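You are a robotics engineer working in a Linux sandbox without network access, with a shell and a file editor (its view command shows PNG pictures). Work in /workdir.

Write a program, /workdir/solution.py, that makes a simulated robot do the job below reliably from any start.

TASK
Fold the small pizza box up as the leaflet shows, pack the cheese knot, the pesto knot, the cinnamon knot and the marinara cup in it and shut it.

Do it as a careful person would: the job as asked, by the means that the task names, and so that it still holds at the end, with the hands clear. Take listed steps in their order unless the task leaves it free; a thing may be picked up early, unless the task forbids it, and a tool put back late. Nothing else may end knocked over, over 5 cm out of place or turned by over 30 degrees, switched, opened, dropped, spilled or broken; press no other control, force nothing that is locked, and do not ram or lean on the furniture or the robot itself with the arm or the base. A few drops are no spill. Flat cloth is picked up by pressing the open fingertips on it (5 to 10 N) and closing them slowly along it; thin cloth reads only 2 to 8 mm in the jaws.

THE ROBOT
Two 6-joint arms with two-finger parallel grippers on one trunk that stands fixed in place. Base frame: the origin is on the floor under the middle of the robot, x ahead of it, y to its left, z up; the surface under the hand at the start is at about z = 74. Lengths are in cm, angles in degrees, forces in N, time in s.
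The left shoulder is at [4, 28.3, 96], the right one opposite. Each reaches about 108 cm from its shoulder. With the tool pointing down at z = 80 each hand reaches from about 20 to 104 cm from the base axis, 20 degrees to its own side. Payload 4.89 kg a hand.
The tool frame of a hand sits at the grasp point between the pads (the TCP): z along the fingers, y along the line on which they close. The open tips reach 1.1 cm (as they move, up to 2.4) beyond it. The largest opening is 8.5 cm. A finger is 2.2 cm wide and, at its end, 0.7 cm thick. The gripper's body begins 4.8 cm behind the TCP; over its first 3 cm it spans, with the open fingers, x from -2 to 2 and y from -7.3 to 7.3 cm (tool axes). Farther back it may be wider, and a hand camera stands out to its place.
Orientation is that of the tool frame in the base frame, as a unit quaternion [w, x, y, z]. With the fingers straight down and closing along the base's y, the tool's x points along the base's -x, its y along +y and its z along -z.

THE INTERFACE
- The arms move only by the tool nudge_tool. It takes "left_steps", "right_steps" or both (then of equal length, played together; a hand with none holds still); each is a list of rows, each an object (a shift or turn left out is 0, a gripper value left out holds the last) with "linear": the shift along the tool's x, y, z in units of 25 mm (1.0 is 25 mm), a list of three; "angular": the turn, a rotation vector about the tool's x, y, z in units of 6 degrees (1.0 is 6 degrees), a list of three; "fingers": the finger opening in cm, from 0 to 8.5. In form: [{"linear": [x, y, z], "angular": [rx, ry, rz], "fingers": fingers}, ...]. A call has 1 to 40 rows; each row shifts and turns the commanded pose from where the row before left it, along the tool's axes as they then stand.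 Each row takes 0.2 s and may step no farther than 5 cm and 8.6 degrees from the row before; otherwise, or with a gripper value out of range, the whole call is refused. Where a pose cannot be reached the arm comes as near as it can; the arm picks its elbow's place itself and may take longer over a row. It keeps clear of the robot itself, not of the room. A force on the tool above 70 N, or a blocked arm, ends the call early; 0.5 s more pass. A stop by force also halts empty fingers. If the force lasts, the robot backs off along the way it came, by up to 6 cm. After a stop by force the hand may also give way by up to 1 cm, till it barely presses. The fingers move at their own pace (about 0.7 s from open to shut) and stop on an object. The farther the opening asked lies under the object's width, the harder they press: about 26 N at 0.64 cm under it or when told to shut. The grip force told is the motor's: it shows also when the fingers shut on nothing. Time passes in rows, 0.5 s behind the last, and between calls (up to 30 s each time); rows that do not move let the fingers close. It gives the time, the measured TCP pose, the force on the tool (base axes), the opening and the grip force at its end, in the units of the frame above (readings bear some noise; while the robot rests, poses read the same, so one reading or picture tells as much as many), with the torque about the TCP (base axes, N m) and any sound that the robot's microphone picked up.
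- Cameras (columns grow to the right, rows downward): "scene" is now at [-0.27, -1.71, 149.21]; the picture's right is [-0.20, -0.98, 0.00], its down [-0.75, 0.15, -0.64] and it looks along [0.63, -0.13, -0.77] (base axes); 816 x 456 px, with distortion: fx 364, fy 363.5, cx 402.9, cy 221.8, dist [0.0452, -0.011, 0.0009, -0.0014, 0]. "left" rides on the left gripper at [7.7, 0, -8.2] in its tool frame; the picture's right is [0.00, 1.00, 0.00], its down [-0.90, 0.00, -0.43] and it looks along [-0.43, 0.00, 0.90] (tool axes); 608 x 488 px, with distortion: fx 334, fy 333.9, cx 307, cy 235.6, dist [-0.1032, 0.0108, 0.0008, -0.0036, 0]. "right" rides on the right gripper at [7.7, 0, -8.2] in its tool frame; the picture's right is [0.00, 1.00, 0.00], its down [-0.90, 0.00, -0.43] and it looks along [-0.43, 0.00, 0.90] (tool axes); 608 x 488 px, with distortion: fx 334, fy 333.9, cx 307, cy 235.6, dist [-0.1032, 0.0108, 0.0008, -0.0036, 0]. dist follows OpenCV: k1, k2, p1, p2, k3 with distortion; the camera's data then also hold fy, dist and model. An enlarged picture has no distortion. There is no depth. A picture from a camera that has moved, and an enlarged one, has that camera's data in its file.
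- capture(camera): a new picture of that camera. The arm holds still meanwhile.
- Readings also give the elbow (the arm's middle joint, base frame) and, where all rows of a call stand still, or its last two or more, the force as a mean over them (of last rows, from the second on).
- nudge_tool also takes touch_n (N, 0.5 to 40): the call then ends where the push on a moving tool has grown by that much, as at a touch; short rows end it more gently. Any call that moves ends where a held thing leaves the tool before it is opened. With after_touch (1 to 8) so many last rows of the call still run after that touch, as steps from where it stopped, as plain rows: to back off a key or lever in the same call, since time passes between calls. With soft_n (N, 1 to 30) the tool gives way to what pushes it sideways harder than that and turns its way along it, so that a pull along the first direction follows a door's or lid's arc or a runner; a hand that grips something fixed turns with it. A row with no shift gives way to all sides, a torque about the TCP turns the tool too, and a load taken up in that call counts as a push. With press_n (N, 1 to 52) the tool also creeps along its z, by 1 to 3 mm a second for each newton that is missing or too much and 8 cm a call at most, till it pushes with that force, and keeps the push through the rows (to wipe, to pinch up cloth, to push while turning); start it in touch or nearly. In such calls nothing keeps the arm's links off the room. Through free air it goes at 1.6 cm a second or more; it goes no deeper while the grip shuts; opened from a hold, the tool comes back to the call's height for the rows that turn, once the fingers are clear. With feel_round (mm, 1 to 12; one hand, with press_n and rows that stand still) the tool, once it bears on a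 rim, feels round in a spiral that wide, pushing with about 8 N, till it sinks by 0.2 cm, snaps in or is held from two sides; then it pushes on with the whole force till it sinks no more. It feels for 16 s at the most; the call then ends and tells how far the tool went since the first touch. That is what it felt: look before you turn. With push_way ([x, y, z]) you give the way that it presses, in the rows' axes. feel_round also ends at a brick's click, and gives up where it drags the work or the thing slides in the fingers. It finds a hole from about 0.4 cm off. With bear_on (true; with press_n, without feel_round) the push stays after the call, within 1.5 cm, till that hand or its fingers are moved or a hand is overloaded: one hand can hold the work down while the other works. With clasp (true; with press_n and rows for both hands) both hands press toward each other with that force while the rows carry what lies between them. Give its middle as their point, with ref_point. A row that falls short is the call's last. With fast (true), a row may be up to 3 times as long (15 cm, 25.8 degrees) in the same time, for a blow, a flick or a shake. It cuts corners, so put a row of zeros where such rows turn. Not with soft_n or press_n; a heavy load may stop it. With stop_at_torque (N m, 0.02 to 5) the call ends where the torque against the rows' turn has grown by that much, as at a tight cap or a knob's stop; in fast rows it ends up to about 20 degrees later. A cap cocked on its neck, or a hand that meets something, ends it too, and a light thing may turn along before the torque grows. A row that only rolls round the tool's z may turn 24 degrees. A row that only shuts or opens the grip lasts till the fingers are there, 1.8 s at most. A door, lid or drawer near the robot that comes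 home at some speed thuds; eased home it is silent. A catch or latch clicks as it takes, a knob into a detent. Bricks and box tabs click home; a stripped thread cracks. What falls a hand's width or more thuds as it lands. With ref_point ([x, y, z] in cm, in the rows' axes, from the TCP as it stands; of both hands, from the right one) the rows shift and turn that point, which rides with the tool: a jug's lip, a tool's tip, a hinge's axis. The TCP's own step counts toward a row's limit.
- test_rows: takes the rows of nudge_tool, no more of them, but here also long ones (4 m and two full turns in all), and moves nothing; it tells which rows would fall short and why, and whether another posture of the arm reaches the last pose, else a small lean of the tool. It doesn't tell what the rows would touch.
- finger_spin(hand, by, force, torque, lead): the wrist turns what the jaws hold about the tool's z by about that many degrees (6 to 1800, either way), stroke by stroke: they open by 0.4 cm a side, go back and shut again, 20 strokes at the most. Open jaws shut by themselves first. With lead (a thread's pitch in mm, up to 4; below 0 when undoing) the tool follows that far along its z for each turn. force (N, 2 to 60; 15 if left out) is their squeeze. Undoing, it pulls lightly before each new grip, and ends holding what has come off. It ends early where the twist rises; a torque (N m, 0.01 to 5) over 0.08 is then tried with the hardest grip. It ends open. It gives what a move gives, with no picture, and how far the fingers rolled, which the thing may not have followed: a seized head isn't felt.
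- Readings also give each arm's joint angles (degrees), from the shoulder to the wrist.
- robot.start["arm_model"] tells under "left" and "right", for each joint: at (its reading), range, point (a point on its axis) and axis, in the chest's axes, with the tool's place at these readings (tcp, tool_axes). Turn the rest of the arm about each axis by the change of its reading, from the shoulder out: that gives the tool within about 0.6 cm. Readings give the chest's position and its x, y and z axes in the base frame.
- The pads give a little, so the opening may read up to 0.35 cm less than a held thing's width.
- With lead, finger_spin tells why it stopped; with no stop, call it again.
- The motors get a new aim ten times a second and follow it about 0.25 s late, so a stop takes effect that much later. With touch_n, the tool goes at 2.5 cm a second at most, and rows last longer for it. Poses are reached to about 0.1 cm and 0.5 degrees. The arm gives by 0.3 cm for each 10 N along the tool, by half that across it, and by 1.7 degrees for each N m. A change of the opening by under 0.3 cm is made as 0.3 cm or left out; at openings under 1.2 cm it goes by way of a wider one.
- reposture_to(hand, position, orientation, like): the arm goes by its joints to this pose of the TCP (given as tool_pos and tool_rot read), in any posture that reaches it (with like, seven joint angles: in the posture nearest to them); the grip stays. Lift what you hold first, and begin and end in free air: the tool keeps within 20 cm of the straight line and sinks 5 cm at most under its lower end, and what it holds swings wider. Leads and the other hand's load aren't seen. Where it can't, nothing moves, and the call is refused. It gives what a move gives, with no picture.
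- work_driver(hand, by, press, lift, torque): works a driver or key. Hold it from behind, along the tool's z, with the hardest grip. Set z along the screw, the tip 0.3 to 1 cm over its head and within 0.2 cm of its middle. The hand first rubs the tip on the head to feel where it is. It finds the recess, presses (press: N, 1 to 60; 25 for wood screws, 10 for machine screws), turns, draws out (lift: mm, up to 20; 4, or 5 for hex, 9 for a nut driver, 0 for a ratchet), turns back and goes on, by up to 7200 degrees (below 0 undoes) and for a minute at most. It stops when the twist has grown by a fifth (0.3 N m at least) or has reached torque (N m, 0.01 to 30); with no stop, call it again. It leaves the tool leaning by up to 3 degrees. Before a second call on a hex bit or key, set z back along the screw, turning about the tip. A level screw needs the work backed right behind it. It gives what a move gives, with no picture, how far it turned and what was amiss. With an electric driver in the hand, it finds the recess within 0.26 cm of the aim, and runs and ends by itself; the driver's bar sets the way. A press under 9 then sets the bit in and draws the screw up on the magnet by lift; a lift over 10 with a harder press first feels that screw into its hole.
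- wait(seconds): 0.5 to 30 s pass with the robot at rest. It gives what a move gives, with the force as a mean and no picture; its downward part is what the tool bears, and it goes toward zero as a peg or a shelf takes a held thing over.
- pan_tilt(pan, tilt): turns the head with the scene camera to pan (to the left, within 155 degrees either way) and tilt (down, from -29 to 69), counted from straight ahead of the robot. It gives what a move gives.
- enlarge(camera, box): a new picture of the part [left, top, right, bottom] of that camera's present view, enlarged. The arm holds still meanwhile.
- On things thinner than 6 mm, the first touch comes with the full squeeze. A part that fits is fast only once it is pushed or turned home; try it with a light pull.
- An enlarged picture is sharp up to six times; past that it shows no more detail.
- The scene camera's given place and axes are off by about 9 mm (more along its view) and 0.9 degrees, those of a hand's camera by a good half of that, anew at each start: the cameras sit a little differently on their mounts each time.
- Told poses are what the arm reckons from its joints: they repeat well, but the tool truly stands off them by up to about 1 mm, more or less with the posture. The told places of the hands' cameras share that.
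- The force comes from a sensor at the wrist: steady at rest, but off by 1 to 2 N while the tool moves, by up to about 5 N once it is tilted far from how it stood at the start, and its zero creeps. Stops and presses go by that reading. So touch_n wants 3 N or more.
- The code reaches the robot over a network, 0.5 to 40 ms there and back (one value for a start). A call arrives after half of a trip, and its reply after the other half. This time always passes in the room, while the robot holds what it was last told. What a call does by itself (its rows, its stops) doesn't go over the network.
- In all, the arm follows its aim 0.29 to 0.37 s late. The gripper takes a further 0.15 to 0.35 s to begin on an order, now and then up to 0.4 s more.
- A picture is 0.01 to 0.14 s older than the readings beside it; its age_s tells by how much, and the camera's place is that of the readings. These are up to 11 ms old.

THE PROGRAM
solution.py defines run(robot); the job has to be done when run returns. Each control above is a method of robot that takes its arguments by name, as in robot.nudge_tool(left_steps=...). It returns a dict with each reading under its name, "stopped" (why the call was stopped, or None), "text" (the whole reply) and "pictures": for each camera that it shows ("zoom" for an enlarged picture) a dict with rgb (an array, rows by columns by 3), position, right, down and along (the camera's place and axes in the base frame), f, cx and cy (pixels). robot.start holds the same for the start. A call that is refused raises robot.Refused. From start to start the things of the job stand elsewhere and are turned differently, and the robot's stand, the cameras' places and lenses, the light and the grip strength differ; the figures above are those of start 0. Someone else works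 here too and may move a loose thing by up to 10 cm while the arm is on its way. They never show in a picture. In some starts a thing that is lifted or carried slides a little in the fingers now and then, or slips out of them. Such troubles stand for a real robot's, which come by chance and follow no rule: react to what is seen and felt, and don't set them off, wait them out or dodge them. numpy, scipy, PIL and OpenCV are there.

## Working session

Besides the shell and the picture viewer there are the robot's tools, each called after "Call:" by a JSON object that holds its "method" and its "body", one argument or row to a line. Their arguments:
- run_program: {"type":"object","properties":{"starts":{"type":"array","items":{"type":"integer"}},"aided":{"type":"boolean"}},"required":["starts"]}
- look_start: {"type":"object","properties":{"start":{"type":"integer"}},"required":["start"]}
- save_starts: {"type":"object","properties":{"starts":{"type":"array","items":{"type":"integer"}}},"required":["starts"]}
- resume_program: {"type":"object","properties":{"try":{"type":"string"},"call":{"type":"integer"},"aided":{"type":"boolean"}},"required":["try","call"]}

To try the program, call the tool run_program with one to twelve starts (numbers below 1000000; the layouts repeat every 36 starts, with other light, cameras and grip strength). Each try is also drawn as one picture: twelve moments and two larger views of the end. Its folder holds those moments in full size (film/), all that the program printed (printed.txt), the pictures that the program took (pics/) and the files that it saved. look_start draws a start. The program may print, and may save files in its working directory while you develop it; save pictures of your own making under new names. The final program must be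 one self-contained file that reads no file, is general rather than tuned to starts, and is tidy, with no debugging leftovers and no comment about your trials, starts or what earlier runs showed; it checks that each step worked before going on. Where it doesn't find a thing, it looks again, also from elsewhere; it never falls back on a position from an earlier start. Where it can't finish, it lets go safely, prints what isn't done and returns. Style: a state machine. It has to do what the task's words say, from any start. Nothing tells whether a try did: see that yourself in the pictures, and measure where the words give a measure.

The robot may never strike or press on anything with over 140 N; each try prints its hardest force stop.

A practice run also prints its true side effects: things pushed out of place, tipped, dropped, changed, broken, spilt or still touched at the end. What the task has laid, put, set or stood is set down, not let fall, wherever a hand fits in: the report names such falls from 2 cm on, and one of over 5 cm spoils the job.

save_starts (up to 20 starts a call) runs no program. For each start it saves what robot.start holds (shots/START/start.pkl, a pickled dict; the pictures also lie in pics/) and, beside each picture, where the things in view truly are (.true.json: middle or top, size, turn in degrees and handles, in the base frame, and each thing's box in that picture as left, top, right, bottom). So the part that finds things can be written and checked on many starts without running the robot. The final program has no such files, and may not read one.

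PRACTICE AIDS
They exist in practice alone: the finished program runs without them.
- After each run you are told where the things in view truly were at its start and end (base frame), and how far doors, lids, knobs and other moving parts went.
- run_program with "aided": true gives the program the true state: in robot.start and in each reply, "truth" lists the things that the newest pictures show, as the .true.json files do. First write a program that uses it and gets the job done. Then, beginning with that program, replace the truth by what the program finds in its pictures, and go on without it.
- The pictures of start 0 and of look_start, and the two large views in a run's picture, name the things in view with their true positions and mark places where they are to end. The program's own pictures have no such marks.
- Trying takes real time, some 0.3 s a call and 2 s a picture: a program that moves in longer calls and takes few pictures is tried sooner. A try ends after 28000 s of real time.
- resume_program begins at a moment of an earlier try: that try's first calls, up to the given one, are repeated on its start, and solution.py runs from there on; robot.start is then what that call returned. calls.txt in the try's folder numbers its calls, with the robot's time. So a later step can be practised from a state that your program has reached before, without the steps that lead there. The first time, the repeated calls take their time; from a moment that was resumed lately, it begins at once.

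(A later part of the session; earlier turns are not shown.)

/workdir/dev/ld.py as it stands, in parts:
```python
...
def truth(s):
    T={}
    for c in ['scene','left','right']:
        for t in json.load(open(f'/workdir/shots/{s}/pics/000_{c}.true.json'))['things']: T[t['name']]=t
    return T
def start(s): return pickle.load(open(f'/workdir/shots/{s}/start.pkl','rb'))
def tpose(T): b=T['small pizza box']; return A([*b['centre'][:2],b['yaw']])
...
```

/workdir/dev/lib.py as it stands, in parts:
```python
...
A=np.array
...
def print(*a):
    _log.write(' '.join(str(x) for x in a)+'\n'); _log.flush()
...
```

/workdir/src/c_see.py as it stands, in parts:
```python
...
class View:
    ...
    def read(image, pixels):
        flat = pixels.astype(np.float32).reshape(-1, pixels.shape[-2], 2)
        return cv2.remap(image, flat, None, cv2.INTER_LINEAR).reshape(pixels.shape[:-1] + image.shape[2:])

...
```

```bash
cd /workdir && cat dev/e10.py dev/e11.py dev/ld.py dev/t1.py dev/t2.py dev/t3.py dev/last.sh dev/mk.sh; ls runs | tail -20; ls runs/039*/ | head -40
```

```text
import pickle
def run(robot):
    s=Job(robot); s.locate(); s.F0=0; data=[]
    def shot(c,tag):
        r=s.call('capture',camera=c); data.append((tag,c,{k:v for k,v in r.items() if k!='text'},dict(s.T)))
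    way={}
    for h in OTHER:
        k=s.arm[h].side; way[h]=[(A([34,56*k,112.]),rot(UP,28*k)@DOWN,0)]
    s.go(**way,step=4,hold=2); shot('scene','parked')
    def lookpose(h,target,d,yaws):
        best=None
        for yaw in yaws:
            for lean in(0,15,30,45):
                v=s.arm[h].base-target; R=down(yaw,lean,np.degrees(np.arctan2(v[1],v[0])))
                p=target-R@A([-.19,0,.98])*d-R@A([7.7,0,-8.2])
                if s.arm[h].slack(p,R)[1]>1.5:
                    if best is None or lean<best[0]: best=(lean,p,R)
                    break
        return best and best[1:]
    yaw=s.T['small pizza box']['yaw']; s.ceiling=28
    for h in('right','left'):
        for tgt,d,yaws in(((0,7,0),42,[yaw]),((0,7,0),42,[yaw+180]),((0,0,0),42,[yaw+90,yaw-90])):
            g=lookpose(h,s.W(tgt),d,yaws)
            if g: s.travel(h,g); s.go(**{h:[s.cmd[h]]},hold=1); shot(h,'blank')
        if h=='left':
            g=lookpose(h,A(s.T['order tray']['centre']),30,[0,90,180,270]); s.travel(h,g); s.go(**{h:[s.cmd[h]]},hold=1); shot(h,'tray')
        k=s.arm[h].side; s.travel(h,(A([34,56*k,112.]),rot(UP,28*k)@DOWN))
    pickle.dump(data,open('data.pkl','wb'))
    h='right'; s.ceiling=9
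    for op,force,shift,turn in((6,10,(0,4,0),0),(6,10,(0,0,0),-12),(6,6,(0,-4,0),12),(3,10,(0,3,0),-10)):
        s.locate(); R=s.B@down(0); R=max((R,s.B@down(180)),key=lambda R:s.arm[h].slack(s.W((0,4,3)),R)[1]-abs(s.arm[h].ik(s.W((0,4,3)),R)[0][5])/50)
        p=s.W((0,4,0.3+tipext(op)))
        if s.cmd[h][0][2]>90: s.travel(h,(p+UP*8,R),op)
        s.sync(h); s.go(**{h:[(p+UP*1,R,op)]},hold=3); s.go(**{h:[(p-UP,R)]},touch_n=4,step=.3,tag='touch')
        s.go(**{h:[s.cmd[h]]},hold=3,press_n=force); s.rep(h,'pressed op %.1f'%s.last[h+'_opening']); p,R=s.cmd[h]
        s.go(**{h:[(p+A(shift),rot(UP,turn)@R)]},step=.6,turn=1.5,press_n=force,hold=1); s.rep(h,f'drag {shift} {turn} op %.1f'%s.last[h+'_opening'])
        p,R=s.cmd[h]; s.go(**{h:[(p+UP*3,R)]})
import pickle
def run(robot):
    s=Job(robot); s.locate(); s.F0=0; data=[]
    def shot(c,tag):
        r=s.call('capture',camera=c); data.append((tag,c,{k:v for k,v in r.items() if k!='text'},dict(s.T)))
    s.go(**{h:[(A([*s.cmd[h][0][:2],120.]),s.cmd[h][1])] for h in OTHER},step=4,hold=1)
    for h in OTHER: shot(h,'up')
    s.go(**{h:[(s.cmd[h][0]+[0,-25,4],s.cmd[h][1])] for h in OTHER},step=4,hold=1)
    for h in OTHER: shot(h,'over')
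    def lookpose(h,target,d,yaws):
        best=None
        for yaw in yaws:
            for lean in(0,15,30,45):
                v=s.arm[h].base-target; R=down(yaw,lean,np.degrees(np.arctan2(v[1],v[0])))
                p=target-R@A([-.3,0,.954])*d-R@A([7.7,0,-8.2])
                if s.arm[h].slack(p,R)[1]>1.5:
                    if best is None or lean<best[0]: best=(lean,p,R)
                    break
        return best and best[1:]
    yaw=s.T['small pizza box']['yaw']; s.ceiling=28
    s.travel('left',(A([45,40,115.]),DOWN))
    for h in('right','left'):
        for tgt,d,yaws in(((0,7,0),42,[yaw]),((0,7,0),42,[yaw+180]),((0,0,0),42,[yaw+90,yaw-90])):
            g=lookpose(h,s.W(tgt),d,yaws)
            if g: s.travel(h,g); s.go(**{h:[s.cmd[h]]},hold=1); shot(h,'blank')
        if h=='right': s.travel(h,(A([40,-60,112.]),DOWN))
    h='left'
    if s.arm[h].slack(s.W((0,0,10)),DOWN)[1]<5: s.travel(h,(A([45,40,115.]),DOWN)); h='right'
    g=lookpose(h,A(s.T['order tray']['centre']),30,[0,90,180,270]); s.travel(h,g); s.go(**{h:[s.cmd[h]]},hold=1); shot(h,'tray')
    s.ceiling=9
    for name,limit,slot in(('cheese knot',1.0,(3.4,3.4)),('pesto knot',3,(-3.4,3.4)),('cinnamon knot',5,(3.4,-3.4)),('marinara cup',2,(-3.4,-3.4))):
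        c=A(s.T[name]['centre']); ty=s.T['order tray']['yaw']+45
        R=min((down(ty+k) for k in(0,90,180,270)),key=lambda R:abs(s.arm[h].ik(c,R)[0][5]))
        p=A([c[0],c[1],74.4+.6+2.05]); s.travel(h,(p+UP*9,R),7); s.go(**{h:[s.cmd[h]]},hold=1); shot(h,'hover')
        s.sync(h); s.go(**{h:[(p,R)]},hold=2,step=2); F0=s.force(h); op=5.8
        while op>3:
            r=s.go(**{h:[(p,R,op)]},hold=2); print('   ## close',name,op,r[h+'_opening'],r[h+'_grasp_force'],s.force(h))
            if r[h+'_grasp_force']>limit: break
            op-=.31
        r=s.go(**{h:[(p+UP*8,R)]},hold=3,step=1.5); print('   ## lifted',r[h+'_opening'],r[h+'_grasp_force'],s.force(h)); shot(h,'held'); print('   ##',A(s.T[name]['centre'])-s.meas(h)[0],s.T[name]['size'])
        s.locate(); q=s.W((*slot,.3+.6+2.05+.1)); R1=min((s.B@down(45+k) for k in(0,90,180,270)),key=lambda R:abs(s.arm[h].ik(q,R)[0][5]))
        s.go(**{h:[(q+UP*8,R1)]},hold=2); shot(h,'carried'); print('   ##',A(s.T[name]['centre'])-s.meas(h)[0])
        r=s.go(**{h:[(q,R1)]},hold=2,step=1.5); print('   ## down',r[h+'_opening'],r[h+'_grasp_force'],s.force(h))
        s.go(**{h:[(q,R1,op+1.2)]},hold=3); s.go(**{h:[(q+UP*9,R1)]},hold=1); s.sync(h); shot(h,'placed'); print('   ## at',s.B.T@(A(s.T[name]['centre'])-s.o),s.T[name]['size'])
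    pickle.dump(data,open('data.pkl','wb'))
import glob,pickle,json,time,sys,os
from PIL import Image
for f in sorted(glob.glob('/workdir/src/[a-y]_*.py')): exec(compile(open(f).read(),f,'exec'))
np.set_printoptions(precision=2,suppress=True,linewidth=200)
def truth(s):
    T={}
    for c in ['scene','left','right']:
        for t in json.load(open(f'/workdir/shots/{s}/pics/000_{c}.true.json'))['things']: T[t['name']]=t
    return T
def start(s): return pickle.load(open(f'/workdir/shots/{s}/start.pkl','rb'))
def tpose(T): b=T['small pizza box']; return A([*b['centre'][:2],b['yaw']])
def overlay(rgb,view,box,k=2):
    im=cv2.resize(rgb,None,fx=k,fy=k,interpolation=cv2.INTER_CUBIC); e=Edges(box,view)
    for p,r in zip(e.pixels,e.rim): cv2.circle(im,(int(round((p[0]+.5)*k-.5)),int(round((p[1]+.5)*k-.5))),1,(255,0,0) if r else (0,0,255),-1)
    return im
def sheet(tiles,n,name='m'):
    tiles=list(tiles); tiles+=[tiles[0]*0]*(-len(tiles)%n)
    Image.fromarray(np.vstack([np.hstack(tiles[i:i+n]) for i in range(0,len(tiles),n)])).save(f'/workdir/pics/{name}.png')
exec(open('/workdir/dev/ld.py').read())
res={}; tiles=[]
for run in sorted(glob.glob('/workdir/runs/03[89]_start*/data.pkl')):
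    D=pickle.load(open(run,'rb')); cams={h:Camera() for h in HANDS}
    V=[View(r['pictures'][c],cams[c]) for tag,c,r,T in D if tag=='blank']; T=D[1][3]
    b,sc=search_box(V[:1],Box()); learn_colours(V,b)
    b1,sh,sd=fit_box(V,b,slide=(3,5),calibrate=True,reaches=(20,14,8,5,3,3))
    print(run[14:26],np.r_[b1.axes[:2,:2].T@(b1.pose[:2]-tpose(T)[:2]),wrap(b1.pose[2]-tpose(T)[2])],'%.2f'%sh,cams['left'].card,cams['left'].table,cams['right'].card,cams['right'].table)
    for v in V:
        e=Edges(b1,v); m,f=e.match(v,v.card(),4); P=e.points(b1); sc=norm(P-v.eye)/334
        for i in np.where(f)[0]:
            k=np.where((EDGE_PANEL==e.panel[i])&(norm(EDGE_POINT[:,:2]-e.flat[i,:2])<1e-6))[0][0]
            res.setdefault((list(BLANK)[e.panel[i]],int(round(azimuth(np.cross(EDGE_WAY[k],UP))))),[]).append(m[i]*sc[i])
    if '039' in run:
        V=[View(r['pictures'][c],cams[c]) for tag,c,r,T in D if tag in('up','over','blank')]; tr=[T for *_,T in D if 'order tray' in T][0]['order tray']
        tray=(abs((GRID-tr['centre'][:2])@rot(UP,tr['yaw'])[:2,:2])<9.5).all(-1)
        t=time.time(); room=Room(V,b1,tray); print(time.time()-t)
        im=np.max([v.from_above(np.clip(np.exp(v.colour[...,2:])*np.exp(np.dstack([v.colour[...,0],0*v.seen,v.colour[...,1]])),0,255))*(v.from_above(v.seen)>.99)[...,None] for v in V[1:4:2]],0).astype(np.uint8)
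        bare=np.sum([ground_in(v,footprint(b1,1.5))[0] for v in V],0)
        im2=np.dstack([np.minimum(bare*40+60*(bare>0),255),np.sum([ground_in(v,footprint(b1,1.5))[1] for v in V],0).clip(0,1)*90,0*bare]).astype(np.uint8)
        for k,c in enumerate([(0,255,255),(255,0,255),(0,0,255)]): im[abs(room.maps[...,k])<.6]=c; im2[abs(room.maps[...,k])<.6]=c
        tiles+=[im[::-1,::-1],im2[::-1,::-1]]
for k,v in res.items(): print(k,len(v),'%.2f'%np.median(v),end=' | ')
sheet(tiles,4)
exec(open('/workdir/dev/ld.py').read())
t=time.time(); G=make_tasks(); print(time.time()-t,[(k.name,len(k.hold.ways)) for g in G for k in g])
def survey(run):
    D=pickle.load(open(run,'rb')); cams={h:Camera() for h in HANDS}
    V=[View(r['pictures'][c],cams[c]) for tag,c,r,T in D if tag=='blank']
    b,sc=search_box(V[:1],Box()); learn_colours(V,b)
    b,sh,sd=fit_box(V,b,slide=(3,5),calibrate=True,reaches=(20,14,8,5,3,3))
    V=[View(r['pictures'][c],cams[c]) for tag,c,r,T in D if tag in('up','over','blank','tray')]; T=D[-1][3]; T0=[T for tag,*_,T in D if tag=='tray'][0]
    for v in V:
        k,c=find_things(v); n=name_things(k,c)
        if n: things=n; print('   ',np.ravel([n[x]-T0[x]['centre'][:2] for x in THINGS]),'%.0f'%norm(v.eye-T0['order tray']['centre']))
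        else: print('   ',len(k),len(c))
    tray,yaw=tray_under(things); return Room(V,b,tray),b,things,yaw
if __name__=='__main__':
    for run in sorted(glob.glob('/workdir/runs/039_start*/data.pkl')):
        print(run); out=survey(run); pickle.dump((out[0].maps,out[1].pose,*out[2:]),open(run.replace('data','room'),'wb'))
exec(open('/workdir/dev/ld.py').read())
G=make_tasks()
def sim(path):
    maps,pose,things,yaw=pickle.load(open(path,'rb')); room=Room.__new__(Room); room.maps=maps; box=Box(pose); out=[]; t0=time.time()
    yaws=[yaw+45+90*k for k in range(4)]
    class P: name='pack'; state=FOLDED; margin=staticmethod(partial(packing_margin,list(zip(things.values(),SLOTS)),yaws))
    groups=[list(g) for g in G[:-1]]+[[P]]+[list(G[-1])]
    for i,g in enumerate(groups):
        while g:
            m=[t.margin(room,box) for t in g]; k=int(np.argmax(m))
            if m[k]>.7:
                t=g.pop(k); out.append(f"{''.join(w[0] for w in t.name.split()) if ' ' in t.name else t.name}{'' if t is P else ':'+t.stance(room,box).worker[0]}{m[k]:.1f}")
                box=box.folded({t.name:90} if t.name in BLANK else WALLED if t.name=='front' else {'back wall':25,'lid':10} if t.name=='raise' else {}); continue
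            later=[t for h in groups[i:] for t in h]; t1=time.time()
            way=Moves(room,box,max(box.folds.values())>60).best(box,[lambda b:max(t.margin(room,b) for t in g)]+[partial(t.margin,room) for t in later])
            if way is None: out.append('FAIL '+g[0].name); print(path[14:26],pose,*out); return
            out.append(f'\n     MOVE {way[-1]-way[0]} n{len(way)} {time.time()-t1:.0f}s'); box=box.at(way[-1])
    print(path[14:26],pose,*out,'%.0fs'%(time.time()-t0))
for path in sorted(glob.glob('/workdir/runs/%s*/room.pkl'%sys.argv[1])): sim(path)
#!/bin/bash
d=$(ls -d /workdir/runs/$1* | tail -1); echo $d; cat $d/printed.txt
python3 - $d/log.txt <<'Q'
import sys,re
n=0
for l in open(sys.argv[1]):
    l=l.rstrip()
    m=re.match(r'\[(\d+)\].*err=\[(.*?)\] ([\d.]+)deg',l)
    if m:
        n=m.group(1)
        if 'STOP' not in l or ' touch ' in l: continue
    l=re.sub(r'(, )?\b[A-Z]+=-?0\b','',l); l=re.sub(r' +',' ',l).replace(' tilt 0','').replace('box [','[').replace(', 74.1]',']').replace(' ##','').replace('| ,','|').replace(', ',' ')
    print((f'[{n}]' if l.startswith(' ') else '')+l[:230])
Q
#!/bin/bash
cd /workdir/dev; cat "$@" > ../solution.py; python3 -m py_compile ../solution.py && echo ok
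031_start13
032_start13
033_start13
034_start13
035_start13
036_start13
037_start13
038_start2
038_start23
038_start25
038_start29
038_start3
038_start31
039_start0
039_start12
039_start2
039_start29
039_start30
039_start4
039_start7
runs/039_start0/:
calls.txt
data.pkl
film
film.png
log.txt
pics
printed.txt
room.pkl
solution.py

runs/039_start12/:
calls.txt
data.pkl
film
film.png
log.txt
pics
printed.txt
room.pkl
solution.py

runs/039_start2/:
calls.txt
data.pkl
film
film.png
log.txt
pics
printed.txt
room.pkl
solution.py

runs/039_start29/:
calls.txt
data.pkl
film
film.png
log.txt
pics
```

View /workdir/start0/pics/000_scene.png

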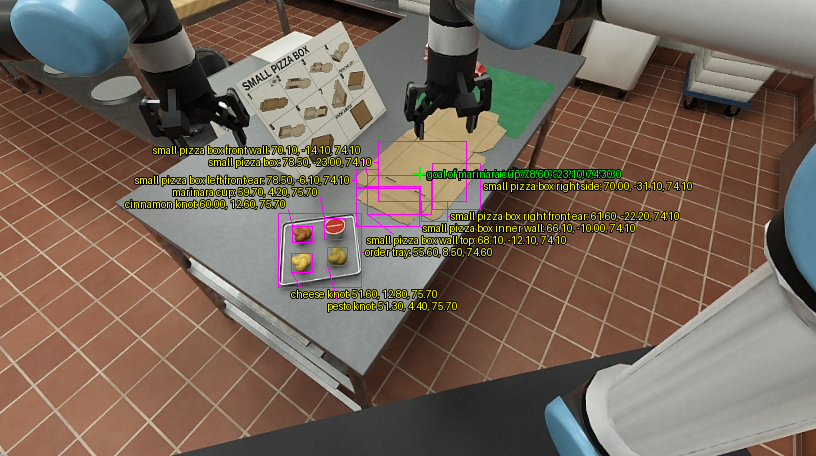

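```bash
cd /workdir && cat runs/*/log.txt | grep -o 'STOP.*' | sed 's/[0-9.]\+/N/g' | sort | uniq -c | sort -rn | head -20; cat runs/*/log.txt | grep "^     \[" | sed 's/[0-9.]\+/N/g' | cut -c1-260 | sort | uniq -c | sort -rn | head -30; grep -h -B3 -A3 "held thing\|left the tool" runs/03*/log.txt | cut -c1-250 | head -40; head -c 1200 runs/039_start0/calls.txt
```

```text
     58 STOP stopped in row N (right hand): the force on the tool changed by as muc
     39 STOP stopped in row N (left hand): the force on the tool changed by as much
     18 STOP stopped in row N (right hand): the held thing left the tool; the comma
      5 STOP stopped in row N (left hand): the held thing left the tool; the comman
      3 STOP stopped in row N (right hand): the force on the tool changed by as mu
      2 STOP stopped in row N (right hand): the force on the tool passed its limit 
      2 STOP stopped in row N (left hand): the force on the tool passed its limit a
     20      ['stops so far: N, the hardest at N N']
      6      ['right hand out of reach, approached as far as the arm can: row N (row N: joint N at its end (N is at the shoulder); short by N cm and N degrees)']
      5      ['left hand out of reach, approached as far as the arm can: row N (row N: joint N at its end (N is at the shoulder); short by N cm and N degrees)']
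      2      ['heard: click, click']
      1      ['left hand out of reach, approached as far as the arm can: row N (row N: the arm would meet the other arm; short by N cm and N degrees)']
   ## pressed op 6.1 tip [-0.05  4.04 -0.24] F [-1.47 -0.41 10.1 ] box [48.3, -68.1, 74.1] -137.0 tilt 0 | BW=0, FW=-0, LBE=0, LFE=-0, LS=0, L=-0, RBE=0, RFE=-0, RS=0, WT=-0
[31] t=65.6  right p=[ 51.06 -67.2   76.09] err=[-0.03 -0.18 -0.04] 0.6deg F=[ 0.  -3.6 11. ] op=6.12 gf=2.8 
   ## drag (0, 4, 0) 0 op 6.1 tip [-0.33  3.31 -0.28] F [ 2.31  2.76 11.  ] box [48.7, -64.9, 74.1] -140.0 tilt 0 | BW=0, FW=0, LBE=0, LFE=0, LS=0, L=-0, RBE=0, RFE=0, RS=0, WT=0
[32] t=66.4  right p=[ 51.08 -67.04  78.62] err=[ 0.02  0.16 -0.47] 0.7deg F=[ 0.8  0.5 -0.2] op=6.04 gf=0.0 STOP stopped in row 1 (right hand): the held thing left the tool; the comma
[33] t=73.7  right p=[ 51.21 -67.97  77.15] err=[-0.06 -0.01  0.01] 0.2deg F=[ 0.4  0.2 -0.1] op=6.04 gf=0.2 
[34] t=75.4 touch right p=[ 51.28 -67.99  76.17] err=[ 0.01 -0.03  1.03] 0.2deg F=[0.5 0.5 0.8] op=6.04 gf=0.3 STOP stopped in row 6 (right hand): the force on the tool changed by as muc
[35] t=76.9  right p=[ 51.29 -68.01  76.13] err=[ 0.01 -0.02 -0.04] 0.2deg F=[-0.8  1.2  9.8] op=6.08 gf=2.3 
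--
   ## pressed op 6.1 tip [-0.01  4.07 -0.21] F [ 2.28 -0.01  9.8 ] box [68.5, -23.8, 74.1] 165.0 tilt 0 | BW=0, FW=-0, LBE=0, LFE=0, LS=0, L=-0, RBE=0, RFE=-0, RS=0, WT=-0
[31] t=76.3  right p=[ 67.57 -23.86  76.14] err=[ 0.11 -0.13 -0.02] 0.4deg F=[ 0.3 -3.5 10. ] op=6.17 gf=2.7 
   ## drag (0, 4, 0) 0 op 6.2 tip [ 0.11  3.21 -0.23] F [-1.2  3.3 10. ] box [68.5, -20.8, 74.1] 165.0 tilt 0 | BW=0, FW=0, LBE=0, LFE=0, LS=0, L=-0, RBE=0, RFE=0, RS=0, WT=-0
[32] t=77.0  right p=[ 67.43 -23.76  78.64] err=[-0.14  0.1  -0.5 ] 0.3deg F=[ 0.6  0.6 -0.7] op=5.97 gf=0.0 STOP stopped in row 1 (right hand): the held thing left the tool; the comma
[33] t=78.5  right p=[ 67.44 -24.66  77.17] err=[-0.02  0.    0.03] 0.2deg F=[0.6 0.3 1. ] op=5.97 gf=0.1 
[34] t=80.2 touch right p=[ 67.48 -24.64  76.22] err=[0.02 0.02 1.08] 0.2deg F=[1.6 0.5 1.1] op=6.01 gf=0.0 STOP stopped in row 6 (right hand): the force on the tool changed by as muc
[35] t=81.6  right p=[ 67.48 -24.61  76.17] err=[ 0.    0.03 -0.05] 0.2deg F=[-1.3 -0.1  9.9] op=6.07 gf=2.5 
--
   ## pressed op 6.1 tip [-0.01  3.95 -0.29] F [2.35 0.32 9.1 ] box [81.5, -0.8, 74.1] -160.0 tilt 0 | BW=0, FW=-0, LBE=0, LFE=0, LS=0, L=-0, RBE=0, RFE=0, RS=0, WT=-0
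[28] t=70.8  right p=[82.87 -0.65 76.07] err=[ 0.01 -0.14 -0.01] 0.3deg F=[-0.2 -4.7  8.6] op=6.12 gf=3.0 
   ## drag (0, 4, 0) 0 op 6.1 tip [-0.23  2.81 -0.3 ] F [1.8  4.35 8.6 ] box [81.7, 1.9, 74.1] -160.0 tilt 0 | BW=0, FW=0, IW=-0, LBE=0, LFE=0, LS=0, RBE=0, RFE=0, RS=0, WT=-0
[29] t=71.6  right p=[82.8  -0.53 78.44] err=[-0.07  0.12 -0.63] 0.4deg F=[ 0.1 -0.2 -0.3] op=6.04 gf=0.0 STOP stopped in row 1 (right hand): the held thing left the tool; the comma
[30] t=73.0  right p=[83.04 -1.88 77.16] err=[-0.03 -0.02  0.02] 0.3deg F=[ 0.  -0.3  0.1] op=6.04 gf=0.0 
[31] t=74.8 touch right p=[83.08 -1.85 76.13] err=[0.01 0.01 0.99] 0.2deg F=[-0.3 -0.4  0.9] op=6.04 gf=0.5 STOP stopped in row 6 (right hand): the force on the tool changed by as muc
[32] t=76.3  right p=[83.08 -1.86 76.08] err=[ 0.   -0.01 -0.05] 0.1deg F=[-3.3 -1.5 10.1] op=6.12 gf=2.6 
   ## pressed op 6.1 tip [-0.01  4.   -0.29] F [ 3.61  0.28 10.1 ] box [81.7, 1.9, 74.1] -160.0 tilt 0 | BW=0, FW=0, LBE=0, LFE=0, LS=0, L=-0, RBE=0, RFE=0, RS=0, WT=-0
[33] t=78.7  right p=[83.15 -1.88 76.06] err=[ 0.07 -0.02 -0.02] 0.9deg F=[ 0.6 -0.5  9.5] op=6.12 gf=2.8 
   ## drag (0, 0, 0) -12 op 6.1 tip [-0.09  4.06 -0.31] F [-0.39  0.68  9.5 ] box [81.7, 1.9, 74.1] -160.0 tilt 0 | BW=0, FW=0, LBE=0, LFE=0, LS=0, L=-0, RBE=0, RFE=0, RS=0, WT=-0
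[34] t=79.5  right p=[83.02 -1.89 78.49] err=[-0.13 -0.01 -0.57] 0.4deg F=[ 0.4  0.5 -0.8] op=6.04 gf=0.1 STOP stopped in row 1 (right hand): the held thing left the tool; the comma
[35] t=81.2  right p=[83.12 -1.9  77.16] err=[ 0.05 -0.04  0.02] 0.3deg F=[-0.5  0.3  0. ] op=6.04 gf=0.0 
[36] t=82.8 touch right p=[83.09 -1.91 76.12] err=[ 0.02 -0.05  0.98] 0.2deg F=[ 0.4 -0.3  1.3] op=6.04 gf=0.1 STOP stopped in row 6 (right hand): the force on the tool changed by as muc
[37] t=84.3  right p=[83.08 -1.9  76.1 ] err=[-0.01  0.01 -0.02] 0.1deg F=[-1.2 -1.1  5.8] op=6.04 gf=0.9 
   ## pressed op 6.0 tip [ 0.01  4.04 -0.27] F [1.5  0.62 5.8 ] box [81.7, 1.9, 74.1] -160.0 tilt 0 | BW=0, FW=0, LBE=0, LFE=0, LS=0, L=-0, RBE=0, RFE=0, RS=0, WT=-0
[38] t=86.7  right p=[83.1 -5.8 76.1] err=[0.02 0.1  0.  ] 0.4deg F=[-1.6  1.6  7.2] op=6.12 gf=2.7 
   ## drag (0, -4, 0) 12 op 6.1 tip [ 0.44  5.6  -0.27] F [ 0.92 -2.07  7.2 ] box [81.5, -0.4, 74.1] -159.0 tilt 0 | BW=0, FW=0, LBE=0, LS=0, L=-0, RBE=0, RFE=0, RLW=0, RS=0, WT=0
[39] t=87.5  right p=[83.06 -5.87 78.7 ] err=[-0.04 -0.07 -0.4 ] 0.3deg F=[ 0.6 -0.2 -0.4] op=6.04 gf=0.0 STOP stopped in row 1 (right hand): the held thing left the tool; the comma
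[40] t=89.2  right p=[82.91 -4.14 77.58] err=[-0.02 -0.01 -0.03] 0.3deg F=[ 0.5 -0.7  0.2] op=3.04 gf=0.1 
[41] t=90.8 touch right p=[82.95 -4.11 76.59] err=[0.02 0.02 0.98] 0.3deg F=[-0.1  0.6  0.8] op=3.04 gf=0.0 STOP stopped in row 6 (right hand): the force on the tool changed by as muc
[42] t=92.3  right p=[82.95 -4.11 76.56] err=[ 0.    0.   -0.03] 0.2deg F=[-3.  -1.4 10.8] op=3.04 gf=0.2 
   ## pressed op 3.0 tip [-0.03  3.98  0.19] F [ 3.3   0.23 10.8 ] box [81.5, -0.4, 74.1] -159.0 tilt 0 | BW=0, FW=0, LBE=0, LFE=0, LS=0, L=-0, RBE=0, RFE=0, RS=0, WT=0
[43] t=95.2  right p=[82.97 -1.28 76.58] err=[ 0.02 -0.17  0.02] 0.6deg F=[-0.8 -4.5 10.8] op=3.08 gf=2.2 
   ## drag (0, 3, 0) -10 op 3.1 tip [-0.15  3.21  0.21] F [ 2.22  3.99 10.8 ] box [81.8, 1.7, 74.1] -161.0 tilt 0 | BW=0, FW=0, LBE=0, LFE=0, LS=0, L=-0, RBE=0, RFE=0, RS=0, WT=0
1 1.7 s nudge_tool
2 1.7 s capture
3 1.7 s capture
4 4.2 s nudge_tool
5 4.2 s capture
6 4.2 s capture
7 7.7 s nudge_tool
8 10.5 s nudge_tool
9 11.6 s nudge_tool
10 11.6 s capture
11 17.1 s nudge_tool
12 18.2 s nudge_tool
13 18.2 s capture
14 25.8 s nudge_tool
15 26.9 s nudge_tool
16 26.9 s capture
17 31.8 s nudge_tool
18 36.7 s nudge_tool
19 37.7 s nudge_tool
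20 37.7 s capture
21 43.3 s nudge_tool
22 44.3 s nudge_tool
23 44.3 s capture
24 47.5 s nudge_tool
25 48.5 s nudge_tool
26 48.5 s capture
27 53.6 s nudge_tool
28 59.6 s nudge_tool
29 60.6 s nudge_tool
30 60.6 s capture
31 65.0 s nudge_tool
32 66.0 s nudge_tool
33 66.0 s capture
34 68.1 s nudge_tool
35 69.8 s nudge_tool
36 71.0 s nudge_tool
37 72.3 s nudge_tool
38 73.5 s nudge_tool
39 74.8 s nudge_tool
40 77.3 s nudge_tool
41 77.3 s capture
42 81.8 s nudge_tool
43 81.8 s capture
44 84.0 s nudge_tool
45 85.9 s nudge_tool
46 87.3 s nudge_tool
47 87.3 s capture
48 91.5 s nudge_tool
49 92.5 s nudge_tool
50 92.5 s capture
51 94.6 s nudge_tool
52 96.3 s nudge_tool
53 97.5 s nudge_tool
54 98.8 s nudge_tool
55 100.0 s nudge_tool
56 101.3 s nudge_tool
57 102.9 s nudge_tool
58 104.1 s nudge_tool
59 106.6 s nudge_tool
60 106.6 s capture
6
```

```bash
cd /workdir && bash dev/last.sh 037 | tail -45; grep -h '##' runs/039_start0/log.txt | cut -c1-160 | head -60
```

```text
/workdir/runs/037_start13
[3] holder tip [-0.09 -9.33 5.52] F [-1.11 -1.42 0.4 ] [62.2 6.8] -142.0 | BW=27 FW=90 IW=86 LBE=97 LS=90 RBE=93 RFE=90 RS=90 WT=93
[4] holder tip [-0.1 -9.29 5.5 ] F [ 0.64 -2.91 10.3 ] [62.2 6.8] -142.0 | BW=27 FW=90 IW=86 LBE=97 LS=90 RBE=93 RFE=90 RS=90 WT=93
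[6] behind tip [ 0.02 35.52 0.63] F [0. 0. 0.] [62.2 6.8] -142.0 | FW=90 IW=86 LLW=91 LS=90 L=-3 LF=68 RFE=90 RLW=94 RS=90 WT=93
[7] T32 tip [ 0.01 30.82 9.53] F [-0.15 0.62 -0.2 ] [62.2 6.8] -142.0 | FW=90 IW=86 LLW=91 LS=90 L=-1 LF=69 RFE=90 RLW=94 RS=90 WT=93
[8] T60 tip [ 0.07 22.72 17.33] F [ 0.01 0.5 -0.3 ] [62.2 6.8] -142.0 | FW=90 IW=86 LLW=91 LS=90 L=3 LF=68 RFE=90 RLW=94 RS=90 WT=93
[9] T90 tip [ 0.11 10.88 19.8 ] F [ 0.15 0.52 -0.6 ] [62.2 6.8 74.2] -142.0 | FW=90 IW=86 LLW=91 LS=90 L=7 LF=68 RFE=90 RLW=94 RS=90 WT=93
[10] T128 tip [ 0.15 3.36 14.59] F [-0.03 1.42 0.1 ] [62.2 6.8 74.2] -142.0 | FW=90 IW=86 LLW=91 LS=90 L=37 LF=68 RFE=90 RLW=94 RS=90 WT=93
[11] ready tip [ 0.07 -12.98 7.53] F [-0.5 -1.13 -1.2 ] [62.1 7.0] -142.0 | BW=91 FW=90 IW=86 LLW=91 L=36 LF=68 RFE=90 RLW=94 WT=93
[12] T140 tip [ 0.07 3.01 11.92] F [-0.08 0.06 1. ] [62.0 7.1] -142.0 | BW=91 FW=90 IW=86 LBE=97 LLW=91 L=48 LF=68 RFE=90 RLW=94 WT=93
[13] T150 tip [0.13 2.89 9.83] F [0.15 0.52 1.2 ] [62.0 7.1] -142.0 | BW=91 FW=90 IW=86 LLW=91 L=58 LF=68 RBE=93 RFE=90 RLW=94 WT=93
[14] T164 tip [0.15 2.31 8.55] F [0.72 2.23 3. ] [60.6 8.9] -142.0 | BW=91 FW=90 IW=86 LLW=91 L=66 LF=70 RBE=93 RFE=90 RLW=94 WT=93
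[15] tuck tip [ 0.14 -7.78 7.47] F [-1.18 -3.14 -0.7 ] [60.6 9.0] -142.0 | BW=91 FW=90 IW=86 LLW=91 L=65 LF=117 RBE=93 RFE=90 RLW=94 WT=93
[16] tuck tip [ 0.12 -6.79 7.47] F [-0.25 -3.74 -0.8 ] [60.6 9.0] -142.0 | BW=91 FW=90 IW=86 LLW=91 L=66 LF=131 RBE=93 RFE=90 RLW=94 WT=93
[17] tuck tip [ 0.09 -6.04 7.5 ] F [ -0.3 -10.3 -0.9] [60.6 9.0] -142.0 | BW=85 FW=90 IW=86 LLW=91 L=71 LF=134 RBE=92 RFE=90 RLW=94 WT=93
[18] T172 tip [0.1 2.18 7.89] F [ 2.13 5.32 17.2 ] [60.6 8.9 74.2] -142.0 | BW=86 FW=90 IW=86 LLW=90 L=77 LF=129 RBE=89 RFE=90 RLW=93 WT=93
[19] alone tip [0.2 1.93 7.13] F [0.48 0.13 0.8 ] [60.6 8.9] -142.0 | BW=87 LBE=89 LLW=90 LS=90 L=82 LF=92 RBE=89 RLW=93 RS=90 WT=93
[20] home tip [0.13 1.82 5.5 ] F [ 3.23 -1.38 11.8 ] [60.6 8.9] -142.0 | BW=88 LBE=90 LLW=90 LS=90 L=94 LF=85 RBE=90 RLW=93 RS=90 WT=93
[21] eased tip [0.24 2.14 8.27] F [ 0.17 -0.26 -0.5 ] [60.7 8.9 74.2] -142.0 | BW=88 LBE=90 LLW=90 LS=90 L=94 LF=85 RBE=90 RLW=93 RS=90 WT=93
[22] free tip [ 0.3 2.15 25.02] F [ 0.3 -0.11 -0.9 ] [60.7 8.9 74.2] -142.0 | FW=90 IW=87 LS=90 L=94 LF=85 RFE=90 RLW=93 RS=90 WT=93
[24] rest tip [38.66 24.27 31.64] F [-0.25 -0.32 0. ] [60.7 8.9 74.2] -142.0 | FW=90 IW=87 LLW=90 LS=90 L=94 LF=85 RFE=90 RS=90 WT=93
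[24] rest tip [38.66 24.27 31.64] F [-0.25 -0.32 0. ] [60.7 8.9 74.2] -142.0 | FW=90 IW=87 LLW=90 LS=90 L=94 LF=85 RFE=90 RS=90 WT=93
   ## close cheese knot 5.8 5.8 0.1 [-0.4 -1.2  0.4]
   ## close cheese knot 5.49 5.52 0.1 [-0.3 -0.6  0.6]
   ## close cheese knot 5.180000000000001 5.2 0.1 [-0.2 -0.5  0.3]
   ## close cheese knot 4.870000000000001 4.92 0.1 [-0.2 -0.5  0.6]
   ## close cheese knot 4.560000000000001 4.48 1.5 [-0.6 -0.8  1.3]
   ## lifted 4.48 0.6 [ 0.   0.1 -0.3]
   ## [-0.11  0.02 -1.43] [4.8, 4.6, 2.7]
   ## [ 0.    0.07 -1.33]
   ## down 4.48 0.7 [-0.7  0.2  0.2]
   ## at [3.34 3.31 1.6 ] [4.8, 4.6, 2.7]
   ## close pesto knot 5.8 5.84 0.0 [ 0.1 -0.3  0.2]
   ## close pesto knot 5.49 5.56 0.0 [ 0.1 -0.3  0.1]
   ## close pesto knot 5.180000000000001 5.16 0.1 [ 0.  -0.2  0. ]
   ## close pesto knot 4.870000000000001 4.84 0.2 [-0.1 -0.4 -0.1]
   ## close pesto knot 4.560000000000001 4.6 0.4 [-0.2  0.1  1. ]
   ## close pesto knot 4.250000000000002 4.36 1.5 [-0.1 -0.1  0.2]
   ## close pesto knot 3.9400000000000017 4.0 3.3 [0.  0.2 1.6]
   ## lifted 4.0 3.4 [-0.1 -0.8 -0.9]
   ## [-0.06  0.02 -1.33] [4.8, 4.6, 2.7]
   ## [-0.03  0.05 -1.4 ]
   ## down 4.0 3.3 [ 0.3 -0.2  0.4]
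   ## at [-3.52  3.4   1.6 ] [4.8, 4.6, 2.7]
   ## close cinnamon knot 5.8 5.84 0.0 [0.3 0.1 0.9]
   ## close cinnamon knot 5.49 5.56 0.2 [0.3 0.5 0.7]
   ## close cinnamon knot 5.180000000000001 5.16 0.1 [0.1 0.3 0.7]
   ## close cinnamon knot 4.870000000000001 4.84 0.1 [0.  0.4 0.8]
   ## close cinnamon knot 4.560000000000001 4.56 0.0 [0.3 0.2 0.8]
   ## close cinnamon knot 4.250000000000002 4.4 5.7 [-0.1  0.3  1.5]
   ## lifted 4.4 5.4 [ 0.  -0.1 -0.7]
   ## [-0.04  0.1  -1.33] [4.8, 4.6, 2.7]
   ## [-0.03  0.03 -1.32]
   ## down 4.4 5.7 [ 0.2 -0.3  0.7]
   ## at [ 3.39 -3.55  1.6 ] [4.8, 4.6, 2.7]
   ## close marinara cup 5.8 5.76 0.1 [ 0.4 -0.5  0.6]
   ## close marinara cup 5.49 5.48 0.1 [ 0.6 -0.3  0.6]
   ## close marinara cup 5.180000000000001 5.16 0.1 [ 0.2 -0.5  0.4]
   ## close marinara cup 4.870000000000001 5.08 17.3 [ 0.6 -0.5  0.8]
   ## lifted 5.08 17.4 [-0.1 -0.1 -0.3]
   ## [-0.11  0.   -1.36] [5.2, 5.2, 2.7]
   ## [-0.08  0.07 -1.39]
   ## down 5.08 17.2 [ 0.2 -0.9  0.6]
   ## at [-3.48 -3.46  1.6 ] [5.2, 5.2, 2.7]
```

```bash
cd /workdir && python3 dev/t2.py 2>&1 | cut -c1-120; python3 - <<'E'
exec(open('/workdir/dev/ld.py').read())
for s in range(36):
    S=start(s); T=truth(s)
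    print(s,A(S['left_tool_pos']).round(),A(S['right_tool_pos']).round(),'box',tpose(T).round(),'tray',A(T['order tray']['centre'][:2]).round() if 'order tray' in T else None, S['left_tool_rot'] if s<2 else '')
print(S.keys()); print(S['text'][:300] if 'text' in S else '')
E
```

```text
0.15297412872314453 [('right side', 147), ('left side', 147), ('right front ear', 82), ('left front ear', 82), ('right b
/workdir/runs/039_start0/data.pkl
    3 0
    [-0.08 -0.33  0.06 -0.27 -0.08 -0.36  0.01 -0.32] 61
    [-0.01 -0.21  0.04 -0.09 -0.03 -0.21  0.02 -0.12] 59
    1 1
    0 0
    0 0
    0 0
    0 0
    0 0
    0 0
    [ 0.05 -0.07 -0.01  0.    0.01 -0.17  0.03 -0.15] 29
/workdir/runs/039_start12/data.pkl
    2 1
    1 1
    2 1
    0 0
    0 0
    0 0
    1 0
    0 0
    0 0
    0 0
    [ 0.01  0.03 -0.12  0.   -0.08 -0.07 -0.02 -0.14] 29
/workdir/runs/039_start2/data.pkl
    [ 0.12 -0.06  0.14  0.05  0.08  0.08  0.18  0.1 ] 55
    [ 0.17  0.02  0.12 -0.03  0.16  0.    0.08  0.06] 70
    [ 0.05 -0.05  0.    0.02  0.04  0.04  0.03 -0.01] 56
    1 2
    0 0
    0 0
    0 0
    0 0
    0 0
    0 0
    [0.02 0.09 0.06 0.18 0.05 0.15 0.03 0.1 ] 29
/workdir/runs/039_start29/data.pkl
    1 1
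    [ 0.19  0.11  0.06  0.05  0.11 -0.15  0.08 -0.06] 65
    1 1
    0 0
    0 0
    0 0
    0 0
    0 0
    0 0
    0 0
    [-0.15  0.03 -0.28 -0.09 -0.23 -0.07 -0.23 -0.17] 30
/workdir/runs/039_start30/data.pkl
    2 1
    [ 0.19 -0.28  0.18 -0.34  0.26 -0.31  0.2  -0.24] 63
    2 1
    [ 0.2  -0.42  0.15 -0.49  0.27 -0.52  0.17 -0.4 ] 70
    0 0
    0 0
    0 0
    0 0
    0 0
    0 0
    [ 0.07 -0.02  0.03 -0.11  0.15 -0.06  0.11 -0.09] 31
/workdir/runs/039_start4/data.pkl
    [ 0.   -0.    0.04  0.1  -0.01  0.01  0.08  0.03] 63
    [-0.16  0.15 -0.09  0.25 -0.09  0.21 -0.11  0.29] 68
    [-0.16 -0.   -0.07  0.08 -0.12 -0.01 -0.13  0.33] 69
    1 0
    0 0
    0 0
    0 0
    0 0
    2 0
    [-0.01  0.37  0.04  0.42  0.11  0.41 -0.01  0.39] 31
0 [ 57.  21. 107.] [ 52. -20. 108.] box [  78.  -23. -136.] tray [56.  8.] [0.0, 0.001, 1.0, 0.0]
1 [ 53.  18. 107.] [ 66. -39. 105.] box [  83.  -20. -171.] tray [62. 10.] [0.0, 0.0, 1.0, 0.0]
2 [56. -1. 99.] [ 40. -57. 103.] box [  48.  -68. -137.] tray [ 54. -15.] 
3 [47. -8. 98.] [ 52. -55. 100.] box [ 48. -57. 162.] tray [ 39. -13.] 
4 [ 52.  22. 107.] [ 62. -19. 106.] box [ 79. -19. 178.] tray [76. 17.] 
5 [ 54.  26. 106.] [ 55. -25. 102.] box [ 78. -23. 166.] tray None 
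6 [ 58.  29. 103.] [ 54. -14.  99.] box [  72.   -9. -118.] tray [49. 18.] 
7 [ 47.  -9. 107.] [ 44. -58. 102.] box [  50.  -53. -170.] tray None 
8 [ 71.  35. 101.] [ 60. -13. 104.] box [  70.  -12. -145.] tray [58. 24.] 
9 [47. -4. 99.] [ 50. -55. 106.] box [  37.  -58. -178.] tray [ 44. -19.] 
10 [55. -8. 98.] [ 45. -55.  99.] box [ 49. -48. 162.] tray [ 41. -17.] 
11 [57. 37. 99.] [ 60.  -9. 106.] box [  81.   -5. -159.] tray [55. 23.] 
12 [ 65.  43. 107.] [ 52. -22. 104.] box [  76.  -19. -127.] tray [49. 25.] 
13 [49. 48. 98.] [ 56.  -6. 104.] box [  73.   -3. -162.] tray [56. 31.] 
14 [68. 35. 99.] [ 53. -18. 101.] box [  72.  -19. -123.] tray [53. 14.] 
15 [ 64.  30. 107.] [ 50. -24. 108.] box [  77.  -22. -164.] tray [56. 17.] 
16 [ 57.  36. 102.] [ 56.  -7. 103.] box [  76.   -4. -156.] tray [43. 17.] 
17 [ 56.  -3. 100.] [ 45. -63.  99.] box [ 44. -56. 164.] tray None 
18 [ 62.  21. 105.] [ 50. -24. 107.] box [  71.  -19. -153.] tray [46.  5.] 
19 [ 61.  12. 102.] [ 55. -33. 103.] box [  76.  -29. -160.] tray [48. -0.] 
20 [ 55.  44. 104.] [ 56.  -6. 100.] box [  76.   -2. -152.] tray [54. 30.] 
21 [ 62.  29. 100.] [ 60. -22.  97.] box [  75.  -24. -175.] tray [73. 17.] 
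22 [ 57.  23. 102.] [ 63. -29. 100.] box [  76.  -20. -128.] tray [53.  9.] 
23 [61. 29. 99.] [ 60. -26. 107.] box [ 68. -24. 165.] tray [80. 13.] 
24 [ 67.  29. 104.] [ 71. -29.  98.] box [  73.  -15. -143.] tray [58. 17.] 
25 [ 46.  39. 106.] [ 61. -12. 107.] box [  82.   -1. -160.] tray [58. 24.] 
26 [ 58.  22. 103.] [ 60. -25. 100.] box [  82.  -23. -157.] tray [59. 14.] 
27 [ 65.  30. 102.] [ 64. -25. 105.] box [  71.  -18. -161.] tray [54. 13.] 
28 [56. 26. 99.] [ 67. -32. 107.] box [  75.  -15. -157.] tray [48. 11.] 
29 [ 60.  25. 101.] [ 53. -17. 108.] box [ 86. -21.  43.] tray [44. 19.] 
30 [ 55.  -9. 100.] [ 40. -46. 104.] box [  45.  -64. -171.] tray [ 43. -16.] 
31 [ 47.  -8. 101.] [ 42. -54. 108.] box [ 39. -57. 158.] tray [ 52. -16.] 
32 [ 60.  37. 107.] [ 54. -14. 107.] box [  74.  -23. -143.] tray [54. 18.] 
33 [ 68.  42. 101.] [55. -9. 99.] box [  71.   -5. -128.] tray None 
34 [ 67.  42. 104.] [ 70. -28. 100.] box [  70.  -21. -146.] tray None 
35 [ 55.  52. 107.] [ 56.  -0. 104.] box [  77.   -3. -150.] tray [47. 29.] 
dict_keys(['stopped', 'text', 'clock', 'left_tool_pos', 'left_tool_rot', 'left_force', 'left_torque', 'left_opening', 'left_grasp_force', 'left_joint angles', 'left_elbow', 'right_tool_pos', 'right_tool_rot', 'right_force', 'right_torque', 'right_opening', 'right_grasp_force', 'right_joint angles', 'right_elbow', 'chest position', 'chest axes', 'head pan, tilt', 'pictures', 'arm_model'])
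clock: 0.0
left_tool_pos: [54.54, 52.06, 107.0]
left_tool_rot: [0.0, 0.0, 1.0, 0.0]
left_force: [0.0, 0.0, 0.0]
left_torque: [0.0, 0.0, 0.0]
left_opening: 8.53
left_grasp_force: 0.1
left_joint angles: [-27.4, -1.0, 0.0, 101.7, 100.7, 90.0, -27.4]
left_elbow: [5.61, 40.99, 138.51]
right_tool_pos: [56
```

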